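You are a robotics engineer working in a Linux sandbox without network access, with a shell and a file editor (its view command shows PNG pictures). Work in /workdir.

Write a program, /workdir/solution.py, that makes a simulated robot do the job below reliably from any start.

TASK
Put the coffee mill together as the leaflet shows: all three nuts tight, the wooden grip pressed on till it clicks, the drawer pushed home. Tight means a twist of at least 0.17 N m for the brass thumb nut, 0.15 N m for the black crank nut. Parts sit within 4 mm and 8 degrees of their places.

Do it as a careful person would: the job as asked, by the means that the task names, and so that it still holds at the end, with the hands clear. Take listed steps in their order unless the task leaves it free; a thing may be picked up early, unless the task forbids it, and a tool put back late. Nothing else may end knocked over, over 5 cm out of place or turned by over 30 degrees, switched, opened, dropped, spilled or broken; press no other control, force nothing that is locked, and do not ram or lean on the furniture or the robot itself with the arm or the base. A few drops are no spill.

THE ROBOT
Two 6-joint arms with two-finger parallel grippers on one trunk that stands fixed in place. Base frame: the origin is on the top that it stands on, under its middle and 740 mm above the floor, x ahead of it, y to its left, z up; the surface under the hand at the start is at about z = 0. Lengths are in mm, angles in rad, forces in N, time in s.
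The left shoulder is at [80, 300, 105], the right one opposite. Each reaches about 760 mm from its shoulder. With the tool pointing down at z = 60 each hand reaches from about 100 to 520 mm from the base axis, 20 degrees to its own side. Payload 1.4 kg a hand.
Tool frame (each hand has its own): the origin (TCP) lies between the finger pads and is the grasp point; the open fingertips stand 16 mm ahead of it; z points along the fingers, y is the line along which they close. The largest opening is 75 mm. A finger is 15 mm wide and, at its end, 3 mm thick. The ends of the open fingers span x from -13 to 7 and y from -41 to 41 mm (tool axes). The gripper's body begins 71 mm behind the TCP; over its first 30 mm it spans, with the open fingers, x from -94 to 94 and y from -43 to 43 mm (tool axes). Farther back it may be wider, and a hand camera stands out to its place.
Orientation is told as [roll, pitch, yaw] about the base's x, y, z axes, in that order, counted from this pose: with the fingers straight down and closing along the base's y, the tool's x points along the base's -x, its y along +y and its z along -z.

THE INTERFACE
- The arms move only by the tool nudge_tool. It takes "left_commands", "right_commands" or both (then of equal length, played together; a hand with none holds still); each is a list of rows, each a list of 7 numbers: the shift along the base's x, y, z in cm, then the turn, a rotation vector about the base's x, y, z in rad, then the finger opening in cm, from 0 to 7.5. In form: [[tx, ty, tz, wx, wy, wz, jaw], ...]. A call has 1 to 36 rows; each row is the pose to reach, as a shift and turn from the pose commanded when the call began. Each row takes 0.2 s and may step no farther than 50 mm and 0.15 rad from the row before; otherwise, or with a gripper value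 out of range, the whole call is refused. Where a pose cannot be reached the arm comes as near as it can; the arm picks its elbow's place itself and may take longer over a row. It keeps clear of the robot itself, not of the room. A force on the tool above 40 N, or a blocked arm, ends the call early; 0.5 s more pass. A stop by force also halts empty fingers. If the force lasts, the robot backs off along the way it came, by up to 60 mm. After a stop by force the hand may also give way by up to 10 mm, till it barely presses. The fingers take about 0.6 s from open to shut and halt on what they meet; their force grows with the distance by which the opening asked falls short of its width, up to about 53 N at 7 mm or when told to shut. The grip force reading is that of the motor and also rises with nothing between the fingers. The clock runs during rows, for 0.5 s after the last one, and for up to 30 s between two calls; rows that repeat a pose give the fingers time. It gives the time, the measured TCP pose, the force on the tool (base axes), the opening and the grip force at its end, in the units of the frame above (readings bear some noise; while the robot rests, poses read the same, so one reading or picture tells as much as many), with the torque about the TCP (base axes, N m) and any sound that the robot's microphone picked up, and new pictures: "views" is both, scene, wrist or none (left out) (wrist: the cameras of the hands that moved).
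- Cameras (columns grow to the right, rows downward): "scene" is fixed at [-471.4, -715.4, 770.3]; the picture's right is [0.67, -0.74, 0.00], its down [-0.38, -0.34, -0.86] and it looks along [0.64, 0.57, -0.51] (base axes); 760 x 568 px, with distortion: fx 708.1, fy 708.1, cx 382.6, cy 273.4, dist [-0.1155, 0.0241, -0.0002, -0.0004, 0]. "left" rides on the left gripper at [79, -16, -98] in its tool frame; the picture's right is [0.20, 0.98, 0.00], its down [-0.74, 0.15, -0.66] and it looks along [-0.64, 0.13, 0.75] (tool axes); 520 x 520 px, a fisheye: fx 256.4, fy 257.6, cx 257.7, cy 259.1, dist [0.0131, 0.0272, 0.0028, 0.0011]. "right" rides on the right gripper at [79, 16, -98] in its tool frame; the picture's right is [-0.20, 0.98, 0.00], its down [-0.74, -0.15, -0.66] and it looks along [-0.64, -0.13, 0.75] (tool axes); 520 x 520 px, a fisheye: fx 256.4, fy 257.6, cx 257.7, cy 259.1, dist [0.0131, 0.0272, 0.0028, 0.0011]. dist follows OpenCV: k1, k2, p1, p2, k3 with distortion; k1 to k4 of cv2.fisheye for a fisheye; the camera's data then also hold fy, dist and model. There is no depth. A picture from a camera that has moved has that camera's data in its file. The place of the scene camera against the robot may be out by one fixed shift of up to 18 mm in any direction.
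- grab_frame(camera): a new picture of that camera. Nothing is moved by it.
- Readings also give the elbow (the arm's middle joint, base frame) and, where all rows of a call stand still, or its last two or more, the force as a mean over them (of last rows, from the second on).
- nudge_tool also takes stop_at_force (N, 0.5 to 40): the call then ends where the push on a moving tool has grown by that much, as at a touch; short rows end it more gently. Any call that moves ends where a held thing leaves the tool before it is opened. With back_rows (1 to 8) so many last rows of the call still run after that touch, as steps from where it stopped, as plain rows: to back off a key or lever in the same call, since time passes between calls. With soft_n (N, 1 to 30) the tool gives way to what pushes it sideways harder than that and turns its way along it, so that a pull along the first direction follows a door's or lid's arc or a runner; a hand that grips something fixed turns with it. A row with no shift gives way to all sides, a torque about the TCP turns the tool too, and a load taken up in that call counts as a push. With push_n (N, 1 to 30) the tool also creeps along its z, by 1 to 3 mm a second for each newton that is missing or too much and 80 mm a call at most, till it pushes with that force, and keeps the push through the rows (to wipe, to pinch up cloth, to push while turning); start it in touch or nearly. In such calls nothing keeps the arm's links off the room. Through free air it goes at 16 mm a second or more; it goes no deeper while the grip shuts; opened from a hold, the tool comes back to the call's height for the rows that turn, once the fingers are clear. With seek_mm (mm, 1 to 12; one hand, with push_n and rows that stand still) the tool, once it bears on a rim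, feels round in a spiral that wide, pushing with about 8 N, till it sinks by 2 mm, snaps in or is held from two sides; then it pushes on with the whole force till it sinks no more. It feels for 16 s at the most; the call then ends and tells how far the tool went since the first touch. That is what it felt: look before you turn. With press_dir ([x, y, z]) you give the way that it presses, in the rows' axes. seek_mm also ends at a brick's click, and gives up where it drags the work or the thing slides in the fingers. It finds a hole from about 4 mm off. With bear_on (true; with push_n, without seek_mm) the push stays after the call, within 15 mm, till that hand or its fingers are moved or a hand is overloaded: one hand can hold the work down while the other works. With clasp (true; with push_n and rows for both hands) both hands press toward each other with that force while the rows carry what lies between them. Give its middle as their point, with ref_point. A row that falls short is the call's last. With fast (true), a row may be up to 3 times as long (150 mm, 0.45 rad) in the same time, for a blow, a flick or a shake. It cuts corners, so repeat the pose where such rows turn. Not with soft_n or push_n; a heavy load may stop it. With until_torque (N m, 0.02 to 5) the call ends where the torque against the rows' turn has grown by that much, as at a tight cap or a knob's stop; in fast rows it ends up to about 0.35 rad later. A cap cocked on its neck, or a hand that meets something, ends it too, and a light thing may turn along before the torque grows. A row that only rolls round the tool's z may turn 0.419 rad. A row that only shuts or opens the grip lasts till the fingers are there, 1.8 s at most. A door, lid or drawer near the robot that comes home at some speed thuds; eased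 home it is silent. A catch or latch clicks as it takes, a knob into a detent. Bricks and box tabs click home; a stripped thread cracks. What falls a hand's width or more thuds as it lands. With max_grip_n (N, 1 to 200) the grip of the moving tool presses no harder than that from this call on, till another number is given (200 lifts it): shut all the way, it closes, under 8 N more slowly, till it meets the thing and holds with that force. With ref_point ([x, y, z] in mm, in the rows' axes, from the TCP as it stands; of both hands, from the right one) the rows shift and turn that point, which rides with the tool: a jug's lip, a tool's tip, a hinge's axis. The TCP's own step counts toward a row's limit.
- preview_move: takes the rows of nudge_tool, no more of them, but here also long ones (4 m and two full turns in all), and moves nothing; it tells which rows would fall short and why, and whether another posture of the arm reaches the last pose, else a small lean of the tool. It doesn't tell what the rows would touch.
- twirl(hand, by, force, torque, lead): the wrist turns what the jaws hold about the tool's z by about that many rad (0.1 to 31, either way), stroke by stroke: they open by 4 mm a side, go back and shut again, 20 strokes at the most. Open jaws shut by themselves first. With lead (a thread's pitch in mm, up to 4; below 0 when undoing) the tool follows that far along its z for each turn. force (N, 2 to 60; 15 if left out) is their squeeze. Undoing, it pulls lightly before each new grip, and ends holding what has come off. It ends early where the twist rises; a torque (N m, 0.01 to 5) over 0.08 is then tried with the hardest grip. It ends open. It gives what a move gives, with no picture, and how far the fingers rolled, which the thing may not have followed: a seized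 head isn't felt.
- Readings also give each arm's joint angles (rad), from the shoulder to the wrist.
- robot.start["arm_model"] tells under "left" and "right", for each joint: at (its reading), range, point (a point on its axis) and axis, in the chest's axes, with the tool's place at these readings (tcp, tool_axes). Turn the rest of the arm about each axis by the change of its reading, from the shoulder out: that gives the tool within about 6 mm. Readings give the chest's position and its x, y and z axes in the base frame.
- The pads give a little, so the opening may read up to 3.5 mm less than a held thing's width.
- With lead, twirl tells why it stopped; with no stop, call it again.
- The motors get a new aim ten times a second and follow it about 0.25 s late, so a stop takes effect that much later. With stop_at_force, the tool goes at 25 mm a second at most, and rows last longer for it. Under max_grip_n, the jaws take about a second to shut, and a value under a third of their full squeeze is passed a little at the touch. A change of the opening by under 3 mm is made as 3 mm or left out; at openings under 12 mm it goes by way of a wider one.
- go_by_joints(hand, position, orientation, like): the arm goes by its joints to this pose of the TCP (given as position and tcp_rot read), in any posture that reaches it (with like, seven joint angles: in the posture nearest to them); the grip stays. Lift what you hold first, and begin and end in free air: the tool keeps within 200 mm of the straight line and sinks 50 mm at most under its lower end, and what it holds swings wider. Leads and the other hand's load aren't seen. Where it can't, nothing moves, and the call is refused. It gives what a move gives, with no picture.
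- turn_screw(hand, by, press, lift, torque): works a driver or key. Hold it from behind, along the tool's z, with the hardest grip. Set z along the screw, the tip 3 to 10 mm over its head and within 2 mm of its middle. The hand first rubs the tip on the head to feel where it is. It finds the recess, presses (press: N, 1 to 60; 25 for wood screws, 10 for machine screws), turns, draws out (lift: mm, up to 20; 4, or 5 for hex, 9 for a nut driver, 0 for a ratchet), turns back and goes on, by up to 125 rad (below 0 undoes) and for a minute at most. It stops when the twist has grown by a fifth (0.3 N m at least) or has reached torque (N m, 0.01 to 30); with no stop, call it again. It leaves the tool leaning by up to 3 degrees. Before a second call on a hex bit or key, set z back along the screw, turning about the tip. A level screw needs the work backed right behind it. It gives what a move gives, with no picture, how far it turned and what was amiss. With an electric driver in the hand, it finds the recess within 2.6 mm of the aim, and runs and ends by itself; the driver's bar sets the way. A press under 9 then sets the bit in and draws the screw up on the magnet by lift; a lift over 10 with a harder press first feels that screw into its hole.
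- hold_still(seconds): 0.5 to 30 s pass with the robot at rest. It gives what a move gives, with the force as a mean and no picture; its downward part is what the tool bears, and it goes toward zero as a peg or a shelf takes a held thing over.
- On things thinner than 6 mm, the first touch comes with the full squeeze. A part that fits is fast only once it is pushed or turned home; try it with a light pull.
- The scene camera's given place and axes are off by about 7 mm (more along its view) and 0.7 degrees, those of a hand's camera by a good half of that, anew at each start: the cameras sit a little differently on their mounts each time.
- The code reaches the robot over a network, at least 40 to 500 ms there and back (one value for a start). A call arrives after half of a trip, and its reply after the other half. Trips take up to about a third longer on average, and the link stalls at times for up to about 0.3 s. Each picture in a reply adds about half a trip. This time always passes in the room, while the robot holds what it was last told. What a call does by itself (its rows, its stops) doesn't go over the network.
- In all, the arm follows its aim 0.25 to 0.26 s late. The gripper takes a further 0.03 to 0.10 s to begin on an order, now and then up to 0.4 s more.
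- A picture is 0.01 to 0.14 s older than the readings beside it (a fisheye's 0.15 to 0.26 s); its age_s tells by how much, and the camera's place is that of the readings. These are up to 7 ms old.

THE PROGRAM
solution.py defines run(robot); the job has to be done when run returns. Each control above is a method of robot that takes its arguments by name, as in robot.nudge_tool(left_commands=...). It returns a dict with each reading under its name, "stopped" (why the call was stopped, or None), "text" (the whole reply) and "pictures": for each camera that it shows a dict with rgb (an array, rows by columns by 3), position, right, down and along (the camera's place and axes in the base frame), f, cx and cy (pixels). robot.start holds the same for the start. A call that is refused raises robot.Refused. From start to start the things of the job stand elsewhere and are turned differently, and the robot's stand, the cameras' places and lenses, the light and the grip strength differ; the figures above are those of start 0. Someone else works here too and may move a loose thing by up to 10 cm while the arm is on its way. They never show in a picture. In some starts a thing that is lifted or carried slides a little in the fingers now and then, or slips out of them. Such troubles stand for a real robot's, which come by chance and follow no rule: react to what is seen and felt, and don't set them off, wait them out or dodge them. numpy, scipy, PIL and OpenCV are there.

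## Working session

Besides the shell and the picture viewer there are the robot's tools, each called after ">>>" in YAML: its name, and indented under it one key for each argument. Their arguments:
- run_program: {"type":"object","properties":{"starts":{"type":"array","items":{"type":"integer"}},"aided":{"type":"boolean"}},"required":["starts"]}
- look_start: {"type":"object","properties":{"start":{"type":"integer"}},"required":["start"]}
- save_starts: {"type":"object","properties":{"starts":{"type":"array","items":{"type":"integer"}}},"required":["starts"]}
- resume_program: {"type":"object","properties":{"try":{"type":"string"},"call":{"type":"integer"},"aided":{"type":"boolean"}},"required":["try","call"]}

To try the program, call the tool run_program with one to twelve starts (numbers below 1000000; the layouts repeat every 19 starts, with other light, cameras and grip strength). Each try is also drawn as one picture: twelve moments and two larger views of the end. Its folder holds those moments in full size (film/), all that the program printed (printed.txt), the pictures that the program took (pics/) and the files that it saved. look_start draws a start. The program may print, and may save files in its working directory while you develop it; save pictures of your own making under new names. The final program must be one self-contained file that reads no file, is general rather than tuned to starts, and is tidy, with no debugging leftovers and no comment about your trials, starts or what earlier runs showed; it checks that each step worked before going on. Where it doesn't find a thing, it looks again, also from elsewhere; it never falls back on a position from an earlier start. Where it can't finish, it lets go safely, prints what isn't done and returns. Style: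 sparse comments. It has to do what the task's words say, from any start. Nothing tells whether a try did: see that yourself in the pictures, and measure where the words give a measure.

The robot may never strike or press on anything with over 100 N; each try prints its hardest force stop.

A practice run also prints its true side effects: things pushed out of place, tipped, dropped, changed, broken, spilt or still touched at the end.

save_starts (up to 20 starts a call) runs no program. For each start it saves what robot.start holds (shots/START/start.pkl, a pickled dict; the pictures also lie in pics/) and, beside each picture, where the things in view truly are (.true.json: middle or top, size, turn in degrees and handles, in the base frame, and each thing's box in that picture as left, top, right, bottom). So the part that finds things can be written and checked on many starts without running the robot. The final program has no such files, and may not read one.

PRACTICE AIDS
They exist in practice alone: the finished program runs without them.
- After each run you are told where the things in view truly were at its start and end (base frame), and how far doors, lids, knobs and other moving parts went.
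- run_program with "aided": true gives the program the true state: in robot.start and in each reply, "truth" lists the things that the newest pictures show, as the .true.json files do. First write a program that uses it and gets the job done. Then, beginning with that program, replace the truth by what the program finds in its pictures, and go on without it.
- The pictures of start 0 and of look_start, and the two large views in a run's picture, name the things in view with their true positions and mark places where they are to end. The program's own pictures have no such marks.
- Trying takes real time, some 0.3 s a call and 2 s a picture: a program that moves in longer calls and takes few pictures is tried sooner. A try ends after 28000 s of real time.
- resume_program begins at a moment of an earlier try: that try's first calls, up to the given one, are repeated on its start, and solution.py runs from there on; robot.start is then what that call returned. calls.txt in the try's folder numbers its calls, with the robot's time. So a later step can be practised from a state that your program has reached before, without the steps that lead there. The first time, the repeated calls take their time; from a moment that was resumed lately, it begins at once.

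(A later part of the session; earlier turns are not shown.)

```bash
cat /tmp/bash_jobs.1000/e7c6213443b2/rc 2>/dev/null; cat /tmp/bash_jobs.1000/e7c6213443b2/stdout | cut -c1-260 | head -80; ps aux | grep -E "t22|dry" | head; cat /workdir/dev/dry
```

```text
agent     7119  0.0  0.1   5260  4116 ?        S    05:50   0:00 /bin/bash ./dry
agent     7120  0.0  0.0   5260  2068 ?        S    05:50   0:00 /bin/bash ./dry
agent     7145  0.0  0.0   4320  2640 ?        S    06:00   0:00 grep -E t22|dry
#!/bin/bash
(./py t22.py "$@" 0 2 4 6 8 10 12 14 16 18 > /tmp/a.txt 2>&1 & ./py t22.py "$@" 1 3 5 7 9 11 13 15 17 > /tmp/b.txt 2>&1; wait); cat /tmp/a.txt /tmp/b.txt | sort -s -n -k1,1 | awk '{k=$2; $2=""; a[k]=a[k] " |" $0} END{for(k in a) print k ":" a[k]}' | sed 's/ tilt//g; s/  */ /g; s/ [0-9]s / /g; s/|[0-9]* [lr] [0-5]\.[0-9] [0-4]\?[0-9]\/[0-4]\?[0-9] \([0-9]*s \)\?//g'
```

```bash
cd /workdir; wc -l dev/*.py
```

```text
   327 dev/arm.py
    57 dev/ba.py
    11 dev/build.py
   108 dev/calib.py
    37 dev/cam.py
    62 dev/dev.py
     9 dev/ed.py
    25 dev/ex4.py
    31 dev/fb.py
   210 dev/find.py
   165 dev/handle.py
   565 dev/job.py
   112 dev/kin.py
    18 dev/mont.py
    44 dev/off.py
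   132 dev/parts.py
   172 dev/plan.py
    16 dev/plot.py
    52 dev/shp.py
   147 dev/solids.py
   289 dev/survey.py
    10 dev/t1.py
     6 dev/t10.py
     6 dev/t10b.py
    10 dev/t11.py
     9 dev/t12.py
    15 dev/t13.py
    25 dev/t14.py
     7 dev/t15.py
    16 dev/t16.py
     9 dev/t17.py
    10 dev/t18.py
     7 dev/t19.py
    28 dev/t2.py
    17 dev/t20.py
    10 dev/t21.py
    33 dev/t22.py
    10 dev/t23.py
    13 dev/t24.py
    52 dev/t3.py
    13 dev/t4.py
    13 dev/t5.py
    20 dev/t6.py
    22 dev/t7.py
     9 dev/t8.py
    22 dev/t9.py
    36 dev/tools.py
   157 dev/view.py
    53 dev/wb.py
    22 dev/wb2.py
    71 dev/world.py
     4 dev/x1.py
     6 dev/x2.py
    20 dev/x3.py
    22 dev/x4.py
  3372 total
```

```bash
cd /workdir/dev; cat /tmp/a.txt | cut -c1-200 | tail -70; echo; cat /tmp/b.txt | cut -c1-200 | tail -110; cat t22.py
```

```text
8 spindle l 0.6 tilt 20/19 1s
8 hopper l 1.3 tilt 24/29 0s
8 nut1 l 3.5 tilt 10/10 12s
8 nut2 r>90(89)@[180 -66] l>0(7)@[165 -66] l 3.5 tilt 19/19 50s
8 bush l 5.4 tilt 39/40 3s
8 cover r 2.0 tilt 30/29 1s
8 crank l 4.0 tilt 29/29 0s
8 washer r 3.0 tilt 40/40 1s
8 cap r 5.1 tilt 41/40 4s
8 grip r 2.8 tilt 28/50 0s
8 drawer l 2.0 tilt 10/10 0s
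10 ring l 1.9 tilt 9/10 2s
10 spindle l 0.6 tilt 20/19 1s
10 hopper l 1.8 tilt 25/29 1s
10 nut1 r 4.3 tilt 9/10 5s
10 nut2 r 5.3 tilt 26/29 2s
10 bush r 4.4 tilt 29/29 3s
10 cover r 2.0 tilt 30/29 1s
10 crank r>0(0)@[ 285 -202] r 4.8 tilt 40/40 5s
10 washer r 3.1 tilt 40/40 1s
10 cap r 5.1 tilt 29/29 4s
10 grip r 1.1 tilt 30/29 1s
10 drawer l 1.0 tilt 0/0 0s
12 ring l 1.9 tilt 10/10 1s
12 spindle l 0.7 tilt 21/19 1s
12 hopper l 1.6 tilt 23/29 1s
12 nut1 l 3.4 tilt 10/10 7s
12 nut2 l 3.7 tilt 19/19 7s
12 bush l 6.3 tilt 20/19 4s
12 cover l 1.9 tilt 20/19 2s
12 crank l 3.3 tilt 12/19 1s
12 washer r 3.2 tilt 40/40 1s
12 cap l 4.8 tilt 30/29 7s
12 grip r 1.1 tilt 28/29 2s
  mill pushed left [ -0.03 -12.     0.  ] 34.37746770784939
12 drawer l>0(0)@[315 466] l 2.9 tilt 19/19 2s
14 ring l 3.0 tilt 10/10 2s
14 spindle l 0.7 tilt 20/19 1s
14 hopper l 2.1 tilt 23/29 1s
14 nut1 r>90(97)@[ 210 -188] r>0(6)@[345 246] l 3.3 tilt 10/10 32s
14 nut2 l 3.7 tilt 20/19 10s
14 bush l 4.9 tilt 30/29 5s
14 cover l 2.2 tilt 19/19 2s
14 crank r>0(0)@[ 240 -128] l 3.0 tilt 29/29 3s
14 washer r 3.0 tilt 30/29 1s
14 cap r>96(96)@[ 285 -143] l>0(0)@[ 240 -143] l 5.0 tilt 29/29 30s
14 grip r>78(78)@[ 225 -128] r 2.8 tilt 38/40 8s
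14 drawer l 1.4 tilt 0/0 0s
16 ring l 2.4 tilt 10/10 1s
16 spindle l 0.8 tilt 20/19 1s
16 hopper l 1.3 tilt 30/29 1s
16 nut1 l 3.4 tilt 9/10 9s
16 nut2 l>90(89)@[360 293] l>0(14)@[360 293] l 3.5 tilt 19/19 48s
16 bush l 5.2 tilt 39/40 4s
16 cover l 2.0 tilt 20/19 2s
16 crank l 3.9 tilt 30/29 0s
16 washer r 3.1 tilt 29/29 1s
16 cap r 5.3 tilt 39/40 7s
16 grip l>78(77)@[360 293] l 4.3 tilt 38/40 13s
16 drawer l 3.1 tilt 10/10 0s
18 ring l 1.8 tilt 9/10 1s
18 spindle l 0.9 tilt 10/10 1s
18 hopper l 1.0 tilt 20/19 0s
18 nut1 l 5.7 tilt 29/29 4s
18 nut2 l 3.2 tilt 10/10 9s
18 bush r 5.9 tilt 40/40 4s
18 cover l 2.3 tilt 19/19 1s
18 crank l 4.5 tilt 26/29 1s
18 washer r 3.0 tilt 39/40 1s
18 cap r 5.1 tilt 39/40 4s

1 ring l 4.9 tilt 10/10 1s
1 spindle l 1.2 tilt 20/19 1s
1 hopper l 1.4 tilt 30/29 1s
1 nut1 l>90(104)@[300 309] l>0(14)@[405 399] l 3.2 tilt 10/10 25s
1 nut2 l 3.7 tilt 20/19 10s
1 bush l 4.8 tilt 30/29 5s
1 cover l 1.8 tilt 20/19 2s
1 crank l 4.6 tilt 12/19 1s
1 washer r 3.8 tilt 39/40 1s
1 cap r>96(96)@[195 -80] l>0(7)@[195 -80] l 4.5 tilt 29/29 53s
1 grip r 2.0 tilt 38/40 0s
1 drawer l>0(0)@[390 429] l 0.6 tilt 0/0 1s
3 ring l 2.1 tilt 9/10 1s
3 spindle l 0.9 tilt 9/10 1s
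3 hopper l 0.9 tilt 20/19 0s
3 nut1 l 3.7 tilt 7/10 9s
3 nut2 l 4.3 tilt 20/19 10s
3 bush r 4.8 tilt 39/40 4s
3 cover l 2.1 tilt 19/19 2s
3 crank r 8.3 tilt 40/40 0s
3 washer r 2.8 tilt 30/29 1s
3 cap r 5.3 tilt 40/40 3s
3 grip r 2.3 tilt 26/29 0s
3 drawer l 3.1 tilt 11/0 0s
5 ring l 2.0 tilt 10/10 1s
5 spindle l 0.6 tilt 20/19 1s
5 hopper l 1.1 tilt 30/29 1s
5 nut1 l 4.0 tilt 19/19 8s
5 nut2 l 3.9 tilt 20/19 13s
5 bush r 5.3 tilt 39/40 6s
5 cover r 2.1 tilt 30/29 3s
5 crank r>0(0)@[165 -83] l 4.0 tilt 29/29 3s
5 washer r 2.9 tilt 29/29 2s
5 cap r 5.6 tilt 40/40 8s
5 grip r 4.1 tilt 19/59 0s
5 drawer l 0.8 tilt 12/10 0s
7 ring l 3.3 tilt 4/19 1s
7 spindle l 0.9 tilt 10/10 1s
7 hopper l 1.4 tilt 30/29 1s
7 nut1 l 3.2 tilt 9/10 13s
7 nut2 l 3.8 tilt 19/19 11s
7 bush l>90(62)@[180 -47] l>90(90)@[150 102] r>0(14)@[150 117] l 4.5 tilt 19/19 50s
7 cover l 1.8 tilt 20/19 3s
7 crank l 3.5 tilt 20/19 0s
7 washer r 3.1 tilt 40/40 1s
7 cap r 6.1 tilt 48/50 3s
7 grip r 1.4 tilt 30/29 2s
7 drawer l 2.8 tilt 30/29 0s
9 ring l 5.0 tilt 10/10 1s
9 spindle l 1.5 tilt 20/19 3s
9 hopper l 1.4 tilt 30/29 1s
9 nut1 l 3.1 tilt 9/10 9s
9 nut2 r 6.7 tilt 17/19 4s
9 bush l 5.1 tilt 30/29 3s
9 cover l 1.9 tilt 19/19 2s
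9 crank r 7.3 tilt 40/40 0s
9 washer r 3.0 tilt 30/29 1s
9 cap r 4.9 tilt 41/40 8s
9 grip r>78(77)@[ 390 -200] r 3.5 tilt 38/40 28s
9 drawer l 4.9 tilt 29/29 0s
11 ring l 1.9 tilt 9/10 1s
11 spindle l 0.8 tilt 20/19 1s
11 hopper l 1.1 tilt 29/29 1s
11 nut1 l 3.5 tilt 6/10 7s
11 nut2 l 5.8 tilt 27/29 5s
11 bush r 4.8 tilt 29/29 3s
11 cover l 1.8 tilt 19/19 2s
11 crank r 7.9 tilt 40/40 0s
11 washer r 3.0 tilt 30/29 1s
11 cap r 4.7 tilt 37/40 4s
11 grip r 3.6 tilt 27/50 0s
11 drawer l 0.8 tilt 0/0 0s
13 ring l 2.0 tilt 10/10 1s
13 spindle l 0.6 tilt 20/19 1s
13 hopper l 1.4 tilt 29/29 1s
13 nut1 r 6.4 tilt 41/40 3s
13 nut2 l 5.1 tilt 30/29 6s
13 bush l 4.7 tilt 30/29 4s
13 cover l 1.9 tilt 19/19 2s
13 crank r 8.1 tilt 42/40 0s
13 washer r 3.0 tilt 39/40 1s
13 cap r>0(7)@[195 -62] l 4.6 tilt 40/40 13s
13 grip r>0(14)@[ 195 -137] r 1.3 tilt 29/29 3s
13 drawer l 2.2 tilt 9/10 0s
15 ring l 2.5 tilt 9/10 2s
15 spindle l 0.8 tilt 20/19 1s
15 hopper l 1.5 tilt 29/29 1s
15 nut1 r 4.3 tilt 19/19 8s
15 nut2 r 4.1 tilt 19/19 7s
15 bush r>0(14)@[165 -49] r 4.9 tilt 40/40 7s
15 cover r 1.9 tilt 29/29 1s
15 crank r>0(0)@[ 300 -184] l 3.7 tilt 29/29 3s
15 washer r 2.8 tilt 30/29 1s
15 cap r>96(96)@[165 -34] l>0(7)@[165 -19] l 4.6 tilt 40/40 40s
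15 grip r 1.7 tilt 39/40 2s
  mill pushed right [-11.66   2.82   0.  ] 34.37746770784939
15 drawer l>0(0)@[165 100] r 1.4 tilt 19/19 1s
17 ring l 2.1 tilt 9/10 1s
17 spindle l 0.7 tilt 20/19 1s
17 hopper l 1.2 tilt 20/19 1s
17 nut1 r 3.5 tilt 20/19 6s
17 nut2 l 3.8 tilt 20/19 10s
17 bush r 4.5 tilt 40/40 5s
17 cover r 2.0 tilt 20/19 2s
17 crank l 4.4 tilt 20/19 1s
17 washer r 2.7 tilt 30/29 1s
17 cap r 5.0 tilt 29/29 9s
17 grip r>78(78)@[ 240 -144] r 1.9 tilt 37/40 14s
17 drawer l 0.7 tilt 0/0 0s
"""dry run of planning: for each layout and part, plans fetch (with simulated shifts)"""
from t14 import *
class Done(Exception): pass
def dry(job,name):
    log=[]
    def locate(n): return job.world.things[n]
    def pick(n,plan): job.last=plan; return plan.arm
    def put_down(arm,T,spot):
        p=job.last; part=T@inv(p.grasp.pose); t=np.degrees(tilt_of(part)); rest=min(LOOKS[kind(name)][1][:3],key=lambda r:abs(r-t))
        if not LOOKS[kind(name)][2]: part=pose(tidy(name,part)[:3,:3]@ry(np.radians(rest-t)),part[:3,3])
        else: part=pose(rz(heading_of(part)),part[:3,3])
        job.world.things[name]=part; log.append('%s>%d(%d)@%s'%(arm.side[0],rest,t,spot[:2].astype(int)))
    def go(*a,**k): raise Done
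    job.locate,job.pick,job.put_down,job.go_to_mill=locate,pick,put_down,go; job.find_crank=lambda:0
    t=time.time()
    try:
        {'crank':job.put_on_crank,'nut':lambda:job.start_nut(name),'cap':lambda:job.start_nut(name)}.get(kind(name),lambda:job.bring(name))()
    except Done: p=job.last; log.append('%s %.1f tilt %d/%d'%(p.arm.side[0],p.cost,np.degrees(np.arccos(-p.pick[2,2])),np.degrees(np.arccos(-p.place[2,2]))))
    except Trouble as e: log.append('FAIL '+str(e))
    return ' '.join(log)+' %.0fs'%(time.time()-t)
if __name__=='__main__':
  names=[a for a in sys.argv[1:] if not a.isdigit()] or ORDER
  for L in map(int,filter(str.isdigit,sys.argv[1:])):
    for name in names:
        job=mill_world(L,ORDER[:ORDER.index(name)])
        if name=='drawer':
            job.push=lambda arm,T,out,far,*a:print('  mill pushed',arm.side,-out*far,np.degrees(np.arccos(-T[2,2]))) or 0; job.locate_mill=lambda *a:0; job.planner('drawer')(None) or job.make_room(); del job.push
        if name in job.world.things: print(L,name,dry(job,name),flush=True)
        if name=='drawer':
            job.use=lambda arm:arm
            try: job.push_drawer(50,1)
            except Trouble as e: print(L,'FAIL',e)
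            except Done: pass
```

```bash
cd /workdir/dev; cat plan.py handle.py
```

```text
Grasp = namedtuple('Grasp', 'pose width cost tilt')
Plan = namedtuple('Plan', 'arm grasp pick place cost')

# Where a part is taken: the point between the pads, its width there, and the headings of the hand (degrees).
HOLDS = dict(
    ring=[((0, 0, 11), 43.4, [0])], spindle=[((0, 0, 68), 9.8, [0]), ((0, 0, 80), 9.8, [0])],
    hopper=[((0, 0, 47), 60.4, range(0, 180, 15))], nut=[((0, 0, 14), 24.3, [0])], bush=[((0, 0, 14), 23.9, [0])],
    cover=[((0, 0, 10.5), 35.4, [0])], washer=[((0, 0, 1.4), 21.5, [0])], cap=[((0, 0, 15.3), 28, [0])],
    grip=[((0, 0, 24), 28.8, [0])], crank=[((0, 0, 8), 20, [0, 180])],
    drawer=[((0, 16, 26), 55.4, [90, 270]), ((0, -2.3, 36.5), 9.6, [0, 180])])
HOLDS_UPSIDE_DOWN = dict(
    HOLDS, nut=[((0, 0, 9.5), 24.3, [0])], bush=[((0, 0, 8.3), 23.9, [0])], cap=[((0, 0, 14.5), 28, [0])],
    ring=[((0, 0, 7), 43.4, [0])], cover=[((0, 0, 2), 60.8, [0])], hopper=[((0, 0, 10), 59.5, [0])])


@lru_cache(None)
def grasps(name, tilts=range(-50, 71, 10), depths=(4, 8, 11)):
    found, own = [], Obstacles(BULK[name])
    for tilt in tilts:
        for point, width, headings in (HOLDS_UPSIDE_DOWN if abs(tilt) > 110 else HOLDS)[name]:
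            for heading in headings:
                R = hand_frame(np.radians(heading), np.radians(tilt))
                for depth in depths:
                    across = depth / 7 if abs(tilt) > 110 else np.clip(-1 + depth * tilt / 150, -1.5, 2)
                    G = pose(R, point - R @ vec(across, 0, depth))
                    if own.clearance(carry(G, hand_balls(opened(width)))) > -1:
                        found.append(Grasp(G, width, min(abs(tilt) / 40, 1.8) ** 2 + (depth / 11) ** 2, tilt))
    return sorted(found, key=lambda g: g.cost)


def rough_grasps(name, start):
    """Holds across a part's middle from any side: good enough to lift it out of a tight place."""
    shape, found = SHAPES[name], []
    for yaw in np.arange(12) * np.pi / 6:
        for tilt in (0, 0.45, -0.45):
            R = start[:3, :3].T @ hand_frame(yaw, tilt)
            across = (shape.corners - shape.middle) @ R[:, 1]
            point = shape.middle + R[:, 1] * (across.max() + across.min()) / 2
            found += [Grasp(pose(R, point - depth * R[:, 2]), np.ptp(across), np.ptp(across) / 4, None) for depth in (8, 11)]
    return sorted((g for g in found if g.width < 62), key=lambda g: g.cost)


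def opened(width, room=7):
    return min(width + min(2 * room, width), 75)


def strain(arm, T, gaps, obstacles, least=1.0):
    """A cost for having the hand at T, or None where it cannot be."""
    q = arm.solve(T)
    if margin(q) < 0.05 or any(np.abs(q - barred).max() < 0.13 for barred in arm.barred):
        return None
    balls = np.vstack([hand_balls(gap, arm.palm) for gap in gaps])
    clear = obstacles.clearance(carry(T, balls), least + 11)
    own = arm.body_clearance(q, balls, obstacles) if clear > least else 0
    if own < 8:
        return None
    tight = 0.5 * np.exp((least - clear) / 2.5) + 2 * np.exp((8 - own) / 6) + np.exp((0.05 - margin(q)) / 0.08)
    return tight + 0.08 * q[5] ** 2 + 0.1 * q[4] ** 2


def total(costs):
    """The sum of costs that are worked out one by one; None as soon as one is."""
    result = 0
    for cost in costs:
        if cost is None:
            return None
        result += cost
    return result


def backed(T, by):
    return T @ pose(p=(0, 0, -by))


def turned(T, angle, centre):
    return moved(T, vec(0, 0, 0, 0, 0, angle), centre)


def cheapest(options, cost):
    rated = [(c, k) for k, c in enumerate(map(cost, options)) if c is not None]
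    return (min(rated)[0], options[min(rated)[1]]) if rated else (None, None)


def spun(name, T, G, step=10):
    """T @ G for all turns about its z that leave the part as it is."""
    return [T @ pose(rz(turn)) @ G for turn in np.radians(np.arange(0, 360, LOOKS[name][2] or step))]


def pick_cost(arm, T, width, obstacles):
    if T[2, 2] > -0.55 or abs(T[2, 1]) > 0.25:
        return None
    gap, far = opened(width), np.linalg.norm(T[:2, 3] - shoulder(arm.side)[:2])
    stages = [(T, [gap, width], 1.0), (backed(T, 18), [gap], 2), (backed(T, 40), [gap], 4), (shifted(T, 45 * UP), [width], 3)]
    cost = total(strain(arm, U, gaps, obstacles, least) for U, gaps, least in stages)
    return cost and cost + 20 * T[2, 1] ** 2 + (max(far - 380, 0) / 130) ** 2


def best_pick(arm, name, start, grasp, obstacles):
    if start is None:
        return 0, None
    return cheapest(spun(name, start, grasp.pose), lambda T: pick_cost(arm, T, grasp.width, obstacles))


def place_cost(arm, T, width, obstacles, way):
    """`way` leads from the part's seat out into free air."""
    gap = opened(width, 4)
    stages = [(T, [width, gap], 0.6), (shifted(T, way), [width], 3), (shifted(T, way / 2), [width], 1.5),
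              (shifted(T, 30 * UP), [gap], 1.5)]
    return total(strain(arm, U, gaps, obstacles, least) for U, gaps, least in stages)


def span(arm, T, centre, width, obstacles, limit=-3.4):
    """How far toward the limit the hand can turn from T about the upright through a point."""
    angles = np.linspace(0, limit, int(abs(limit) / 0.2) + 2)
    for angle, further in zip(angles, angles[1:]):
        if strain(arm, turned(T, further, centre), [width, opened(width)], obstacles, 2) is None:
            return abs(angle)
    return abs(limit)


def plan_carry(arms, name, start, choices, ends, cost, obstacles):
    """The cheapest way to take a part from its start (None: from anywhere) to one of ends(grasp), or None."""
    best = None
    for grasp in choices:
        for arm in arms:
            if best and grasp.cost > best.cost - 0.6:
                return best
            pick, at = best_pick(arm, name, start, grasp, obstacles)
            if pick is None or best and grasp.cost + pick > best.cost - 0.3:
                continue
            place, to = cheapest(ends(grasp), lambda T: cost(arm, T, grasp))
            if place is not None and (best is None or grasp.cost + pick + place < best.cost):
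                best = Plan(arm, grasp, at, to, grasp.cost + pick + place)
    return best


def plan_strokes(arms, name, seat, obstacles):
    """The hold on a nut from which the hand can turn it farthest clockwise: a plan whose cost is that angle."""
    best = Plan(None, None, None, None, 0)
    for grasp in grasps(name, range(10, 50, 5), (8,)):
        for arm in arms:
            poses = spun(name, seat, grasp.pose)
            free = [total(strain(arm, shifted(T, UP * up), [grasp.width, opened(grasp.width)], obstacles, 2) for up in (0, 7))
                    is not None for T in poses]
            for k, T in enumerate(poses):
                steps = next((n for n in range(19) if not free[k - n]), 19) - 1
                if np.radians(10 * steps) > best.cost * 1.1 and place_cost(arm, T, opened(grasp.width), obstacles, 35 * UP):
                    best = Plan(arm, grasp, None, T, np.radians(10 * steps))
    return best


def set_on(name, T, grasp, spot):
    """The hand's pose T, shifted so that the held part stands on the spot."""
    part = T @ inv(grasp)
    return shifted(T, spot - [*apply(part, SHAPES[name].middle)[:2], apply(part, SHAPES[name].corners)[:, 2].min()])


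def look_poses(arm, point, obstacles, far=165.0, tilts=(0, 15, 30, 45), angles=(8, 24)):
    """Joint readings from which the hand's camera sees a point clear of the fingers, easiest first."""
    found = []
    outward = np.arctan2(*(point - shoulder(arm.side))[1::-1])
    for reach in (far, far + 40, far + 90):
        for tilt in tilts:
            for swing in (0, -30, 30, -60, 60, -95, 95):
                for angle in angles:
                    R = hand_frame(outward + np.radians(swing), np.radians(tilt))
                    T = pose(R, point - R @ (arm.mount[:3, 3] + reach * ry(-np.radians(angle))[:, 2]))
                    cost, eye = strain(arm, T, [75], obstacles, 14), apply(T, arm.mount[:3, 3])
                    if cost is not None:
                        hidden = obstacles.distances(np.linspace(point + unit(eye - point) * 25, eye, 16)).min() < 6
                        found.append((cost + (reach - far) / 60 + (tilt + angle - tilts[1] - angles[0]) ** 2 / 2500 + 3 * hidden, arm.solve(T), eye))
    return sorted(found, key=lambda f: f[0])
SIDE_TILT = dict(cap=96)
TOUCH = np.zeros(3)


class Handler(Lookout):
    """Takes things up, stands them up and passes them from one hand to the other by way of the table."""

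    def go(self, arm, T, **free):
        arm.travel(arm.solve(T), self.airspace(arm), look=True)
        return self.observe(arm, search=bool(arm.held), **free)

    def go_to_mill(self, arm, T, **free):
        score = self.go(arm, T, boards=False, **free).score['body']
        #D note('at mill', score)
        if score is not None and score < 0.15:
            raise Trouble('the mill is no longer where it was seen')

    def pick(self, name, plan):
        arm, world, width, sort = self.use(plan.arm), self.world, plan.grasp.width, kind(name)
        was = world.things[name]
        leeway = {name: world.leeway(sort, was) * 0.5}
        arm.jaw = min(width + 36, 75)
        if (self.go(arm, backed(plan.pick, 40), **leeway).score[name] or 0) < 0.27:
            raise Trouble(f'the {LABELS[sort]} is no longer where it was seen')
        T = shifted(plan.pick, middle(name, world.things[name]) - middle(name, was))
        if LOOKS[sort][2]:
            T = world.things[name] @ inv(was) @ plan.pick
        arm.jaw = opened(width)
        arm.line(backed(T, 18))
        if arm.slide(T, 4, stop_at_force=14) and apart(arm.tool, T)[0] > 5:
            raise Trouble(f'the fingers met something on their way to the {LABELS[sort]}')
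        arm.settle(T, 2.0, 2)
        arm.set_jaw(0, 40, look=True)
        #D note('gripped', name, arm.gap, width, change(T, arm.tool))
        if not (width - 4.5 if plan.grasp.tilt is not None else 0.4 * width) < arm.gap < width + 2.5:
            raise Trouble(f'the {LABELS[sort]} was missed')
        self.observe(arm, **leeway)
        part = min(spun(sort, world.things.pop(name), np.eye(4), 2), key=lambda U: apart(U @ plan.grasp.pose, arm.tool)[1])
        grasp = inv(part) @ arm.tool
        arm.hold(name, grasp @ pose(p=(0, apply(inv(grasp), plan.grasp.pose[:3, 3])[1], 0)))
        #D note('in hand', change(inv(plan.grasp.pose), inv(arm.grasp)), apply(inv(arm.tool) @ part, plan.grasp.pose[:3, 3])[1])
        arm.line(shifted(arm.tool, UP * 45), 8)
        return arm

    def put_down(self, arm, T, spot):
        name = arm.held
        self.go(arm, shifted(T, 45 * UP))
        T = set_on(kind(name), T, arm.grasp, spot)
        arm.line(shifted(T, 8 * UP), 8)
        arm.slide(shifted(T, -0.7 * UP), 2, push=TOUCH, stop_at_force=13)
        #D note('put down', name, change(T, arm.tool), np.degrees(tilt_of(arm.part)))
        if arm.tool[2, 3] > T[2, 3] + 9:
            raise Trouble(f'something lies where the {LABELS[kind(name)]} was to be put down')
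        self.world.things[name] = tidy(name, arm.part)
        arm.release(5)
        arm.line(shifted(arm.tool, 45 * UP), 8)

    def spots(self, name, near):
        """Level, open places on the boards and between them, the best first."""
        world, radius = self.world, min(SHAPES[kind(name)].radius, 40)
        grid = columns((150, world.boards[0][1, 3] - 90), (430, world.boards[1][1, 3] + 90), 15).reshape(-1, 3)
        grid[:, 2] = world.support(grid)
        around = grid[:, None] + (radius + 14) * np.array([rz(a)[:, 0] for a in np.arange(8) * np.pi / 4])
        grid = grid[np.ptp(world.support(around), axis=1) == 0]
        room = Obstacles(self.scene(name)).distances(grid + 12 * UP, slice(3, None)).min(0) - radius
        tall = Obstacles(world.bulk(name)).distances(grid + 70 * UP).min(0)
        cost = np.linalg.norm(grid - near, axis=1) / 200 + (55 / np.maximum(room, 1)) ** 2 + (90 / np.maximum(tall, 1)) ** 2
        found = []
        for k in np.argsort(cost):
            if room[k] > 18 and all(np.linalg.norm(grid[k] - spot) > 55 for spot in found):
                found.append(grid[k])
        return found[:14]

    def has_room(self, name, T):
        """Whether a part can lie at T, on level ground and clear of other things."""
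        balls = carry(T, load_balls(kind(name)))
        return np.ptp(self.world.support(balls[:, :3])) == 0 and Obstacles(self.scene(name)[3:]).clearance(balls) > 14

    def plan_shift(self, name, start, rest, spot, ending):
        """A carry that leaves the part on the spot, resting at a tilt (degrees), handy for the next hand if it can."""
        sort, obstacles = kind(name), Obstacles(self.scene(name))
        righting = [(arm, grasp) for arm in self.arms for grasp in grasps(sort, (-50, 50), (11,))]

        def ends(grasp):
            level = grasp.tilt - np.sign(grasp.tilt) * rest
            tilts = {np.sign(level) * max(abs(level) - lean, 0) for lean in ((0, 7, 14) if abs(level) > 30 else (0,))}
            return [set_on(sort, pose(hand_frame(yaw, np.radians(tilt))), grasp.pose, spot)
                    for tilt in tilts if -52 < tilt < 56 for yaw in np.arange(18) * np.pi / 9]

        def cost(arm, T, grasp):
            place, part = place_cost(arm, T, grasp.width, obstacles, 45 * UP), T @ inv(grasp.pose)
            if place and (LOOKS[sort][2] or rest > 30):
                following = [ending[:2]] if LOOKS[sort][2] else righting
                place = self.has_room(name, part) and place + min(best_pick(a, sort, part, g, obstacles)[0] or 8 for a, g in following)
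            return place + ((np.degrees(tilt_of(part)) - rest) / 12) ** 2 if place else None

        choices = grasps(sort, range(-40, 51, 10) if LOOKS[sort][2] else range(-175, 180, 5), (8, 11))
        return plan_carry(self.arms, sort, start, choices, ends, cost, obstacles)

    def plan_lift_out(self, name, start, spot):
        sort, obstacles = kind(name), Obstacles(self.scene(name))

        def ends(grasp):
            return [set_on(sort, pose(rz(yaw)) @ start @ grasp.pose, grasp.pose, spot) for yaw in np.arange(12) * np.pi / 6]

        def cost(arm, T, grasp):
            return place_cost(arm, T, grasp.width, obstacles, 45 * UP) if self.has_room(name, T @ inv(grasp.pose)) else None

        return plan_carry(self.arms, sort, start, rough_grasps(sort, start), ends, cost, obstacles)

    def shift(self, name, ending):
        """Carries a part one stage nearer to standing where the ending's hand can take it."""
        sort, start, obstacles = kind(name), self.world.things[name], Obstacles(self.scene(name))
        tilt, here = np.degrees(tilt_of(start)), middle(name, start)
        spots = self.spots(name, here)
        open_ground = [spot for spot in self.spots(name, vec(330, here[1] / 2, 0)) if np.linalg.norm(spot - here) > 35]

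        def handy(spot):
            stands = [flat(*spot[:2], yaw, spot[2]) for yaw in np.radians(np.arange(0, LOOKS[sort][2] or 1, 45))]
            return any(best_pick(ending.arm, sort, T, ending.grasp, obstacles)[0] for T in stands)

        def plans():
            if tilt < 125:
                yield from ((self.plan_shift(name, start, 0, spot, ending), spot) for spot in spots if handy(spot))
            if 30 < tilt < 125:
                yield from ((self.plan_shift(name, start, 0, spot, ending), spot) for spot in spots + open_ground[:4] if not handy(spot))
            for rest in [SIDE_TILT.get(sort, 90), tilt] if tilt > 125 else [tilt]:
                found = [(self.plan_shift(name, start, rest, spot, ending), spot) for spot in open_ground[:5]]
                yield from sorted((f for f in found if f[0]), key=lambda f: f[0].cost)
            yield from ((self.plan_lift_out(name, start, spot), spot) for spot in open_ground[:4])

        for plan, spot in plans():
            if plan:
                #D note('shift', name, tilt, '->', plan.arm.side, spot, plan.grasp.tilt, plan.cost, np.degrees(np.arccos(-plan.pick[2, 2])), np.degrees(np.arccos(-plan.place[2, 2])), np.degrees(tilt_of(plan.place @ inv(plan.grasp.pose))))
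                return self.put_down(self.pick(name, plan), plan.place, spot)
        raise Trouble(f'the {LABELS[sort]} lies where it cannot be taken')

    def fetch(self, name, planner):
        """Takes a part up as planner(start) plans, once it lies so that there is such a plan."""
        for _ in range(7):
            plan = planner(self.locate(name))
            if plan:
                #D note('plan', name, plan.arm.side, plan.cost, np.degrees(np.arccos(-plan.pick[2, 2])), np.degrees(np.arccos(-plan.place[2, 2])), plan.grasp.pose[:3, 3])
                self.pick(name, plan)
                return plan
            ending = planner(None)
            if ending is None:
                raise Trouble(f'no hand can bring the {LABELS[kind(name)]} to its place')
            self.shift(name, ending)
        raise Trouble(f'the {LABELS[kind(name)]} could not be stood up')

    def lay_aside(self, arm):
        """Puts down whatever the hand holds."""
        name, tilt = arm.held, np.degrees(tilt_of(pose(arm.grasp[:3, :3] @ DOWN)))
        sort, obstacles = kind(name), Obstacles(self.scene())
        self.use(arm)
        for spot in self.spots(name, arm.tool[:3, 3] * [1, 1, 0]):
            upright = [set_on(sort, pose(rz(yaw)) @ arm.grasp, arm.grasp, spot) for yaw in np.arange(18) * np.pi / 9]
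            plain = [set_on(sort, pose(hand_frame(yaw, lean)), arm.grasp, spot) for yaw in np.arange(18) * np.pi / 9 for lean in (0.2, 0.6)]
            for ends in (upright, plain)[:1 + (tilt > 35)]:
                ends = [T for T in ends if self.has_room(name, T @ inv(arm.grasp))]
                _, T = cheapest(ends, lambda T: place_cost(arm, T, arm.gap, obstacles, 45 * UP))
                if T is not None:
                    return self.put_down(arm, T, spot)
        raise Trouble(f'there is no place to put the {LABELS[sort]} down')
```

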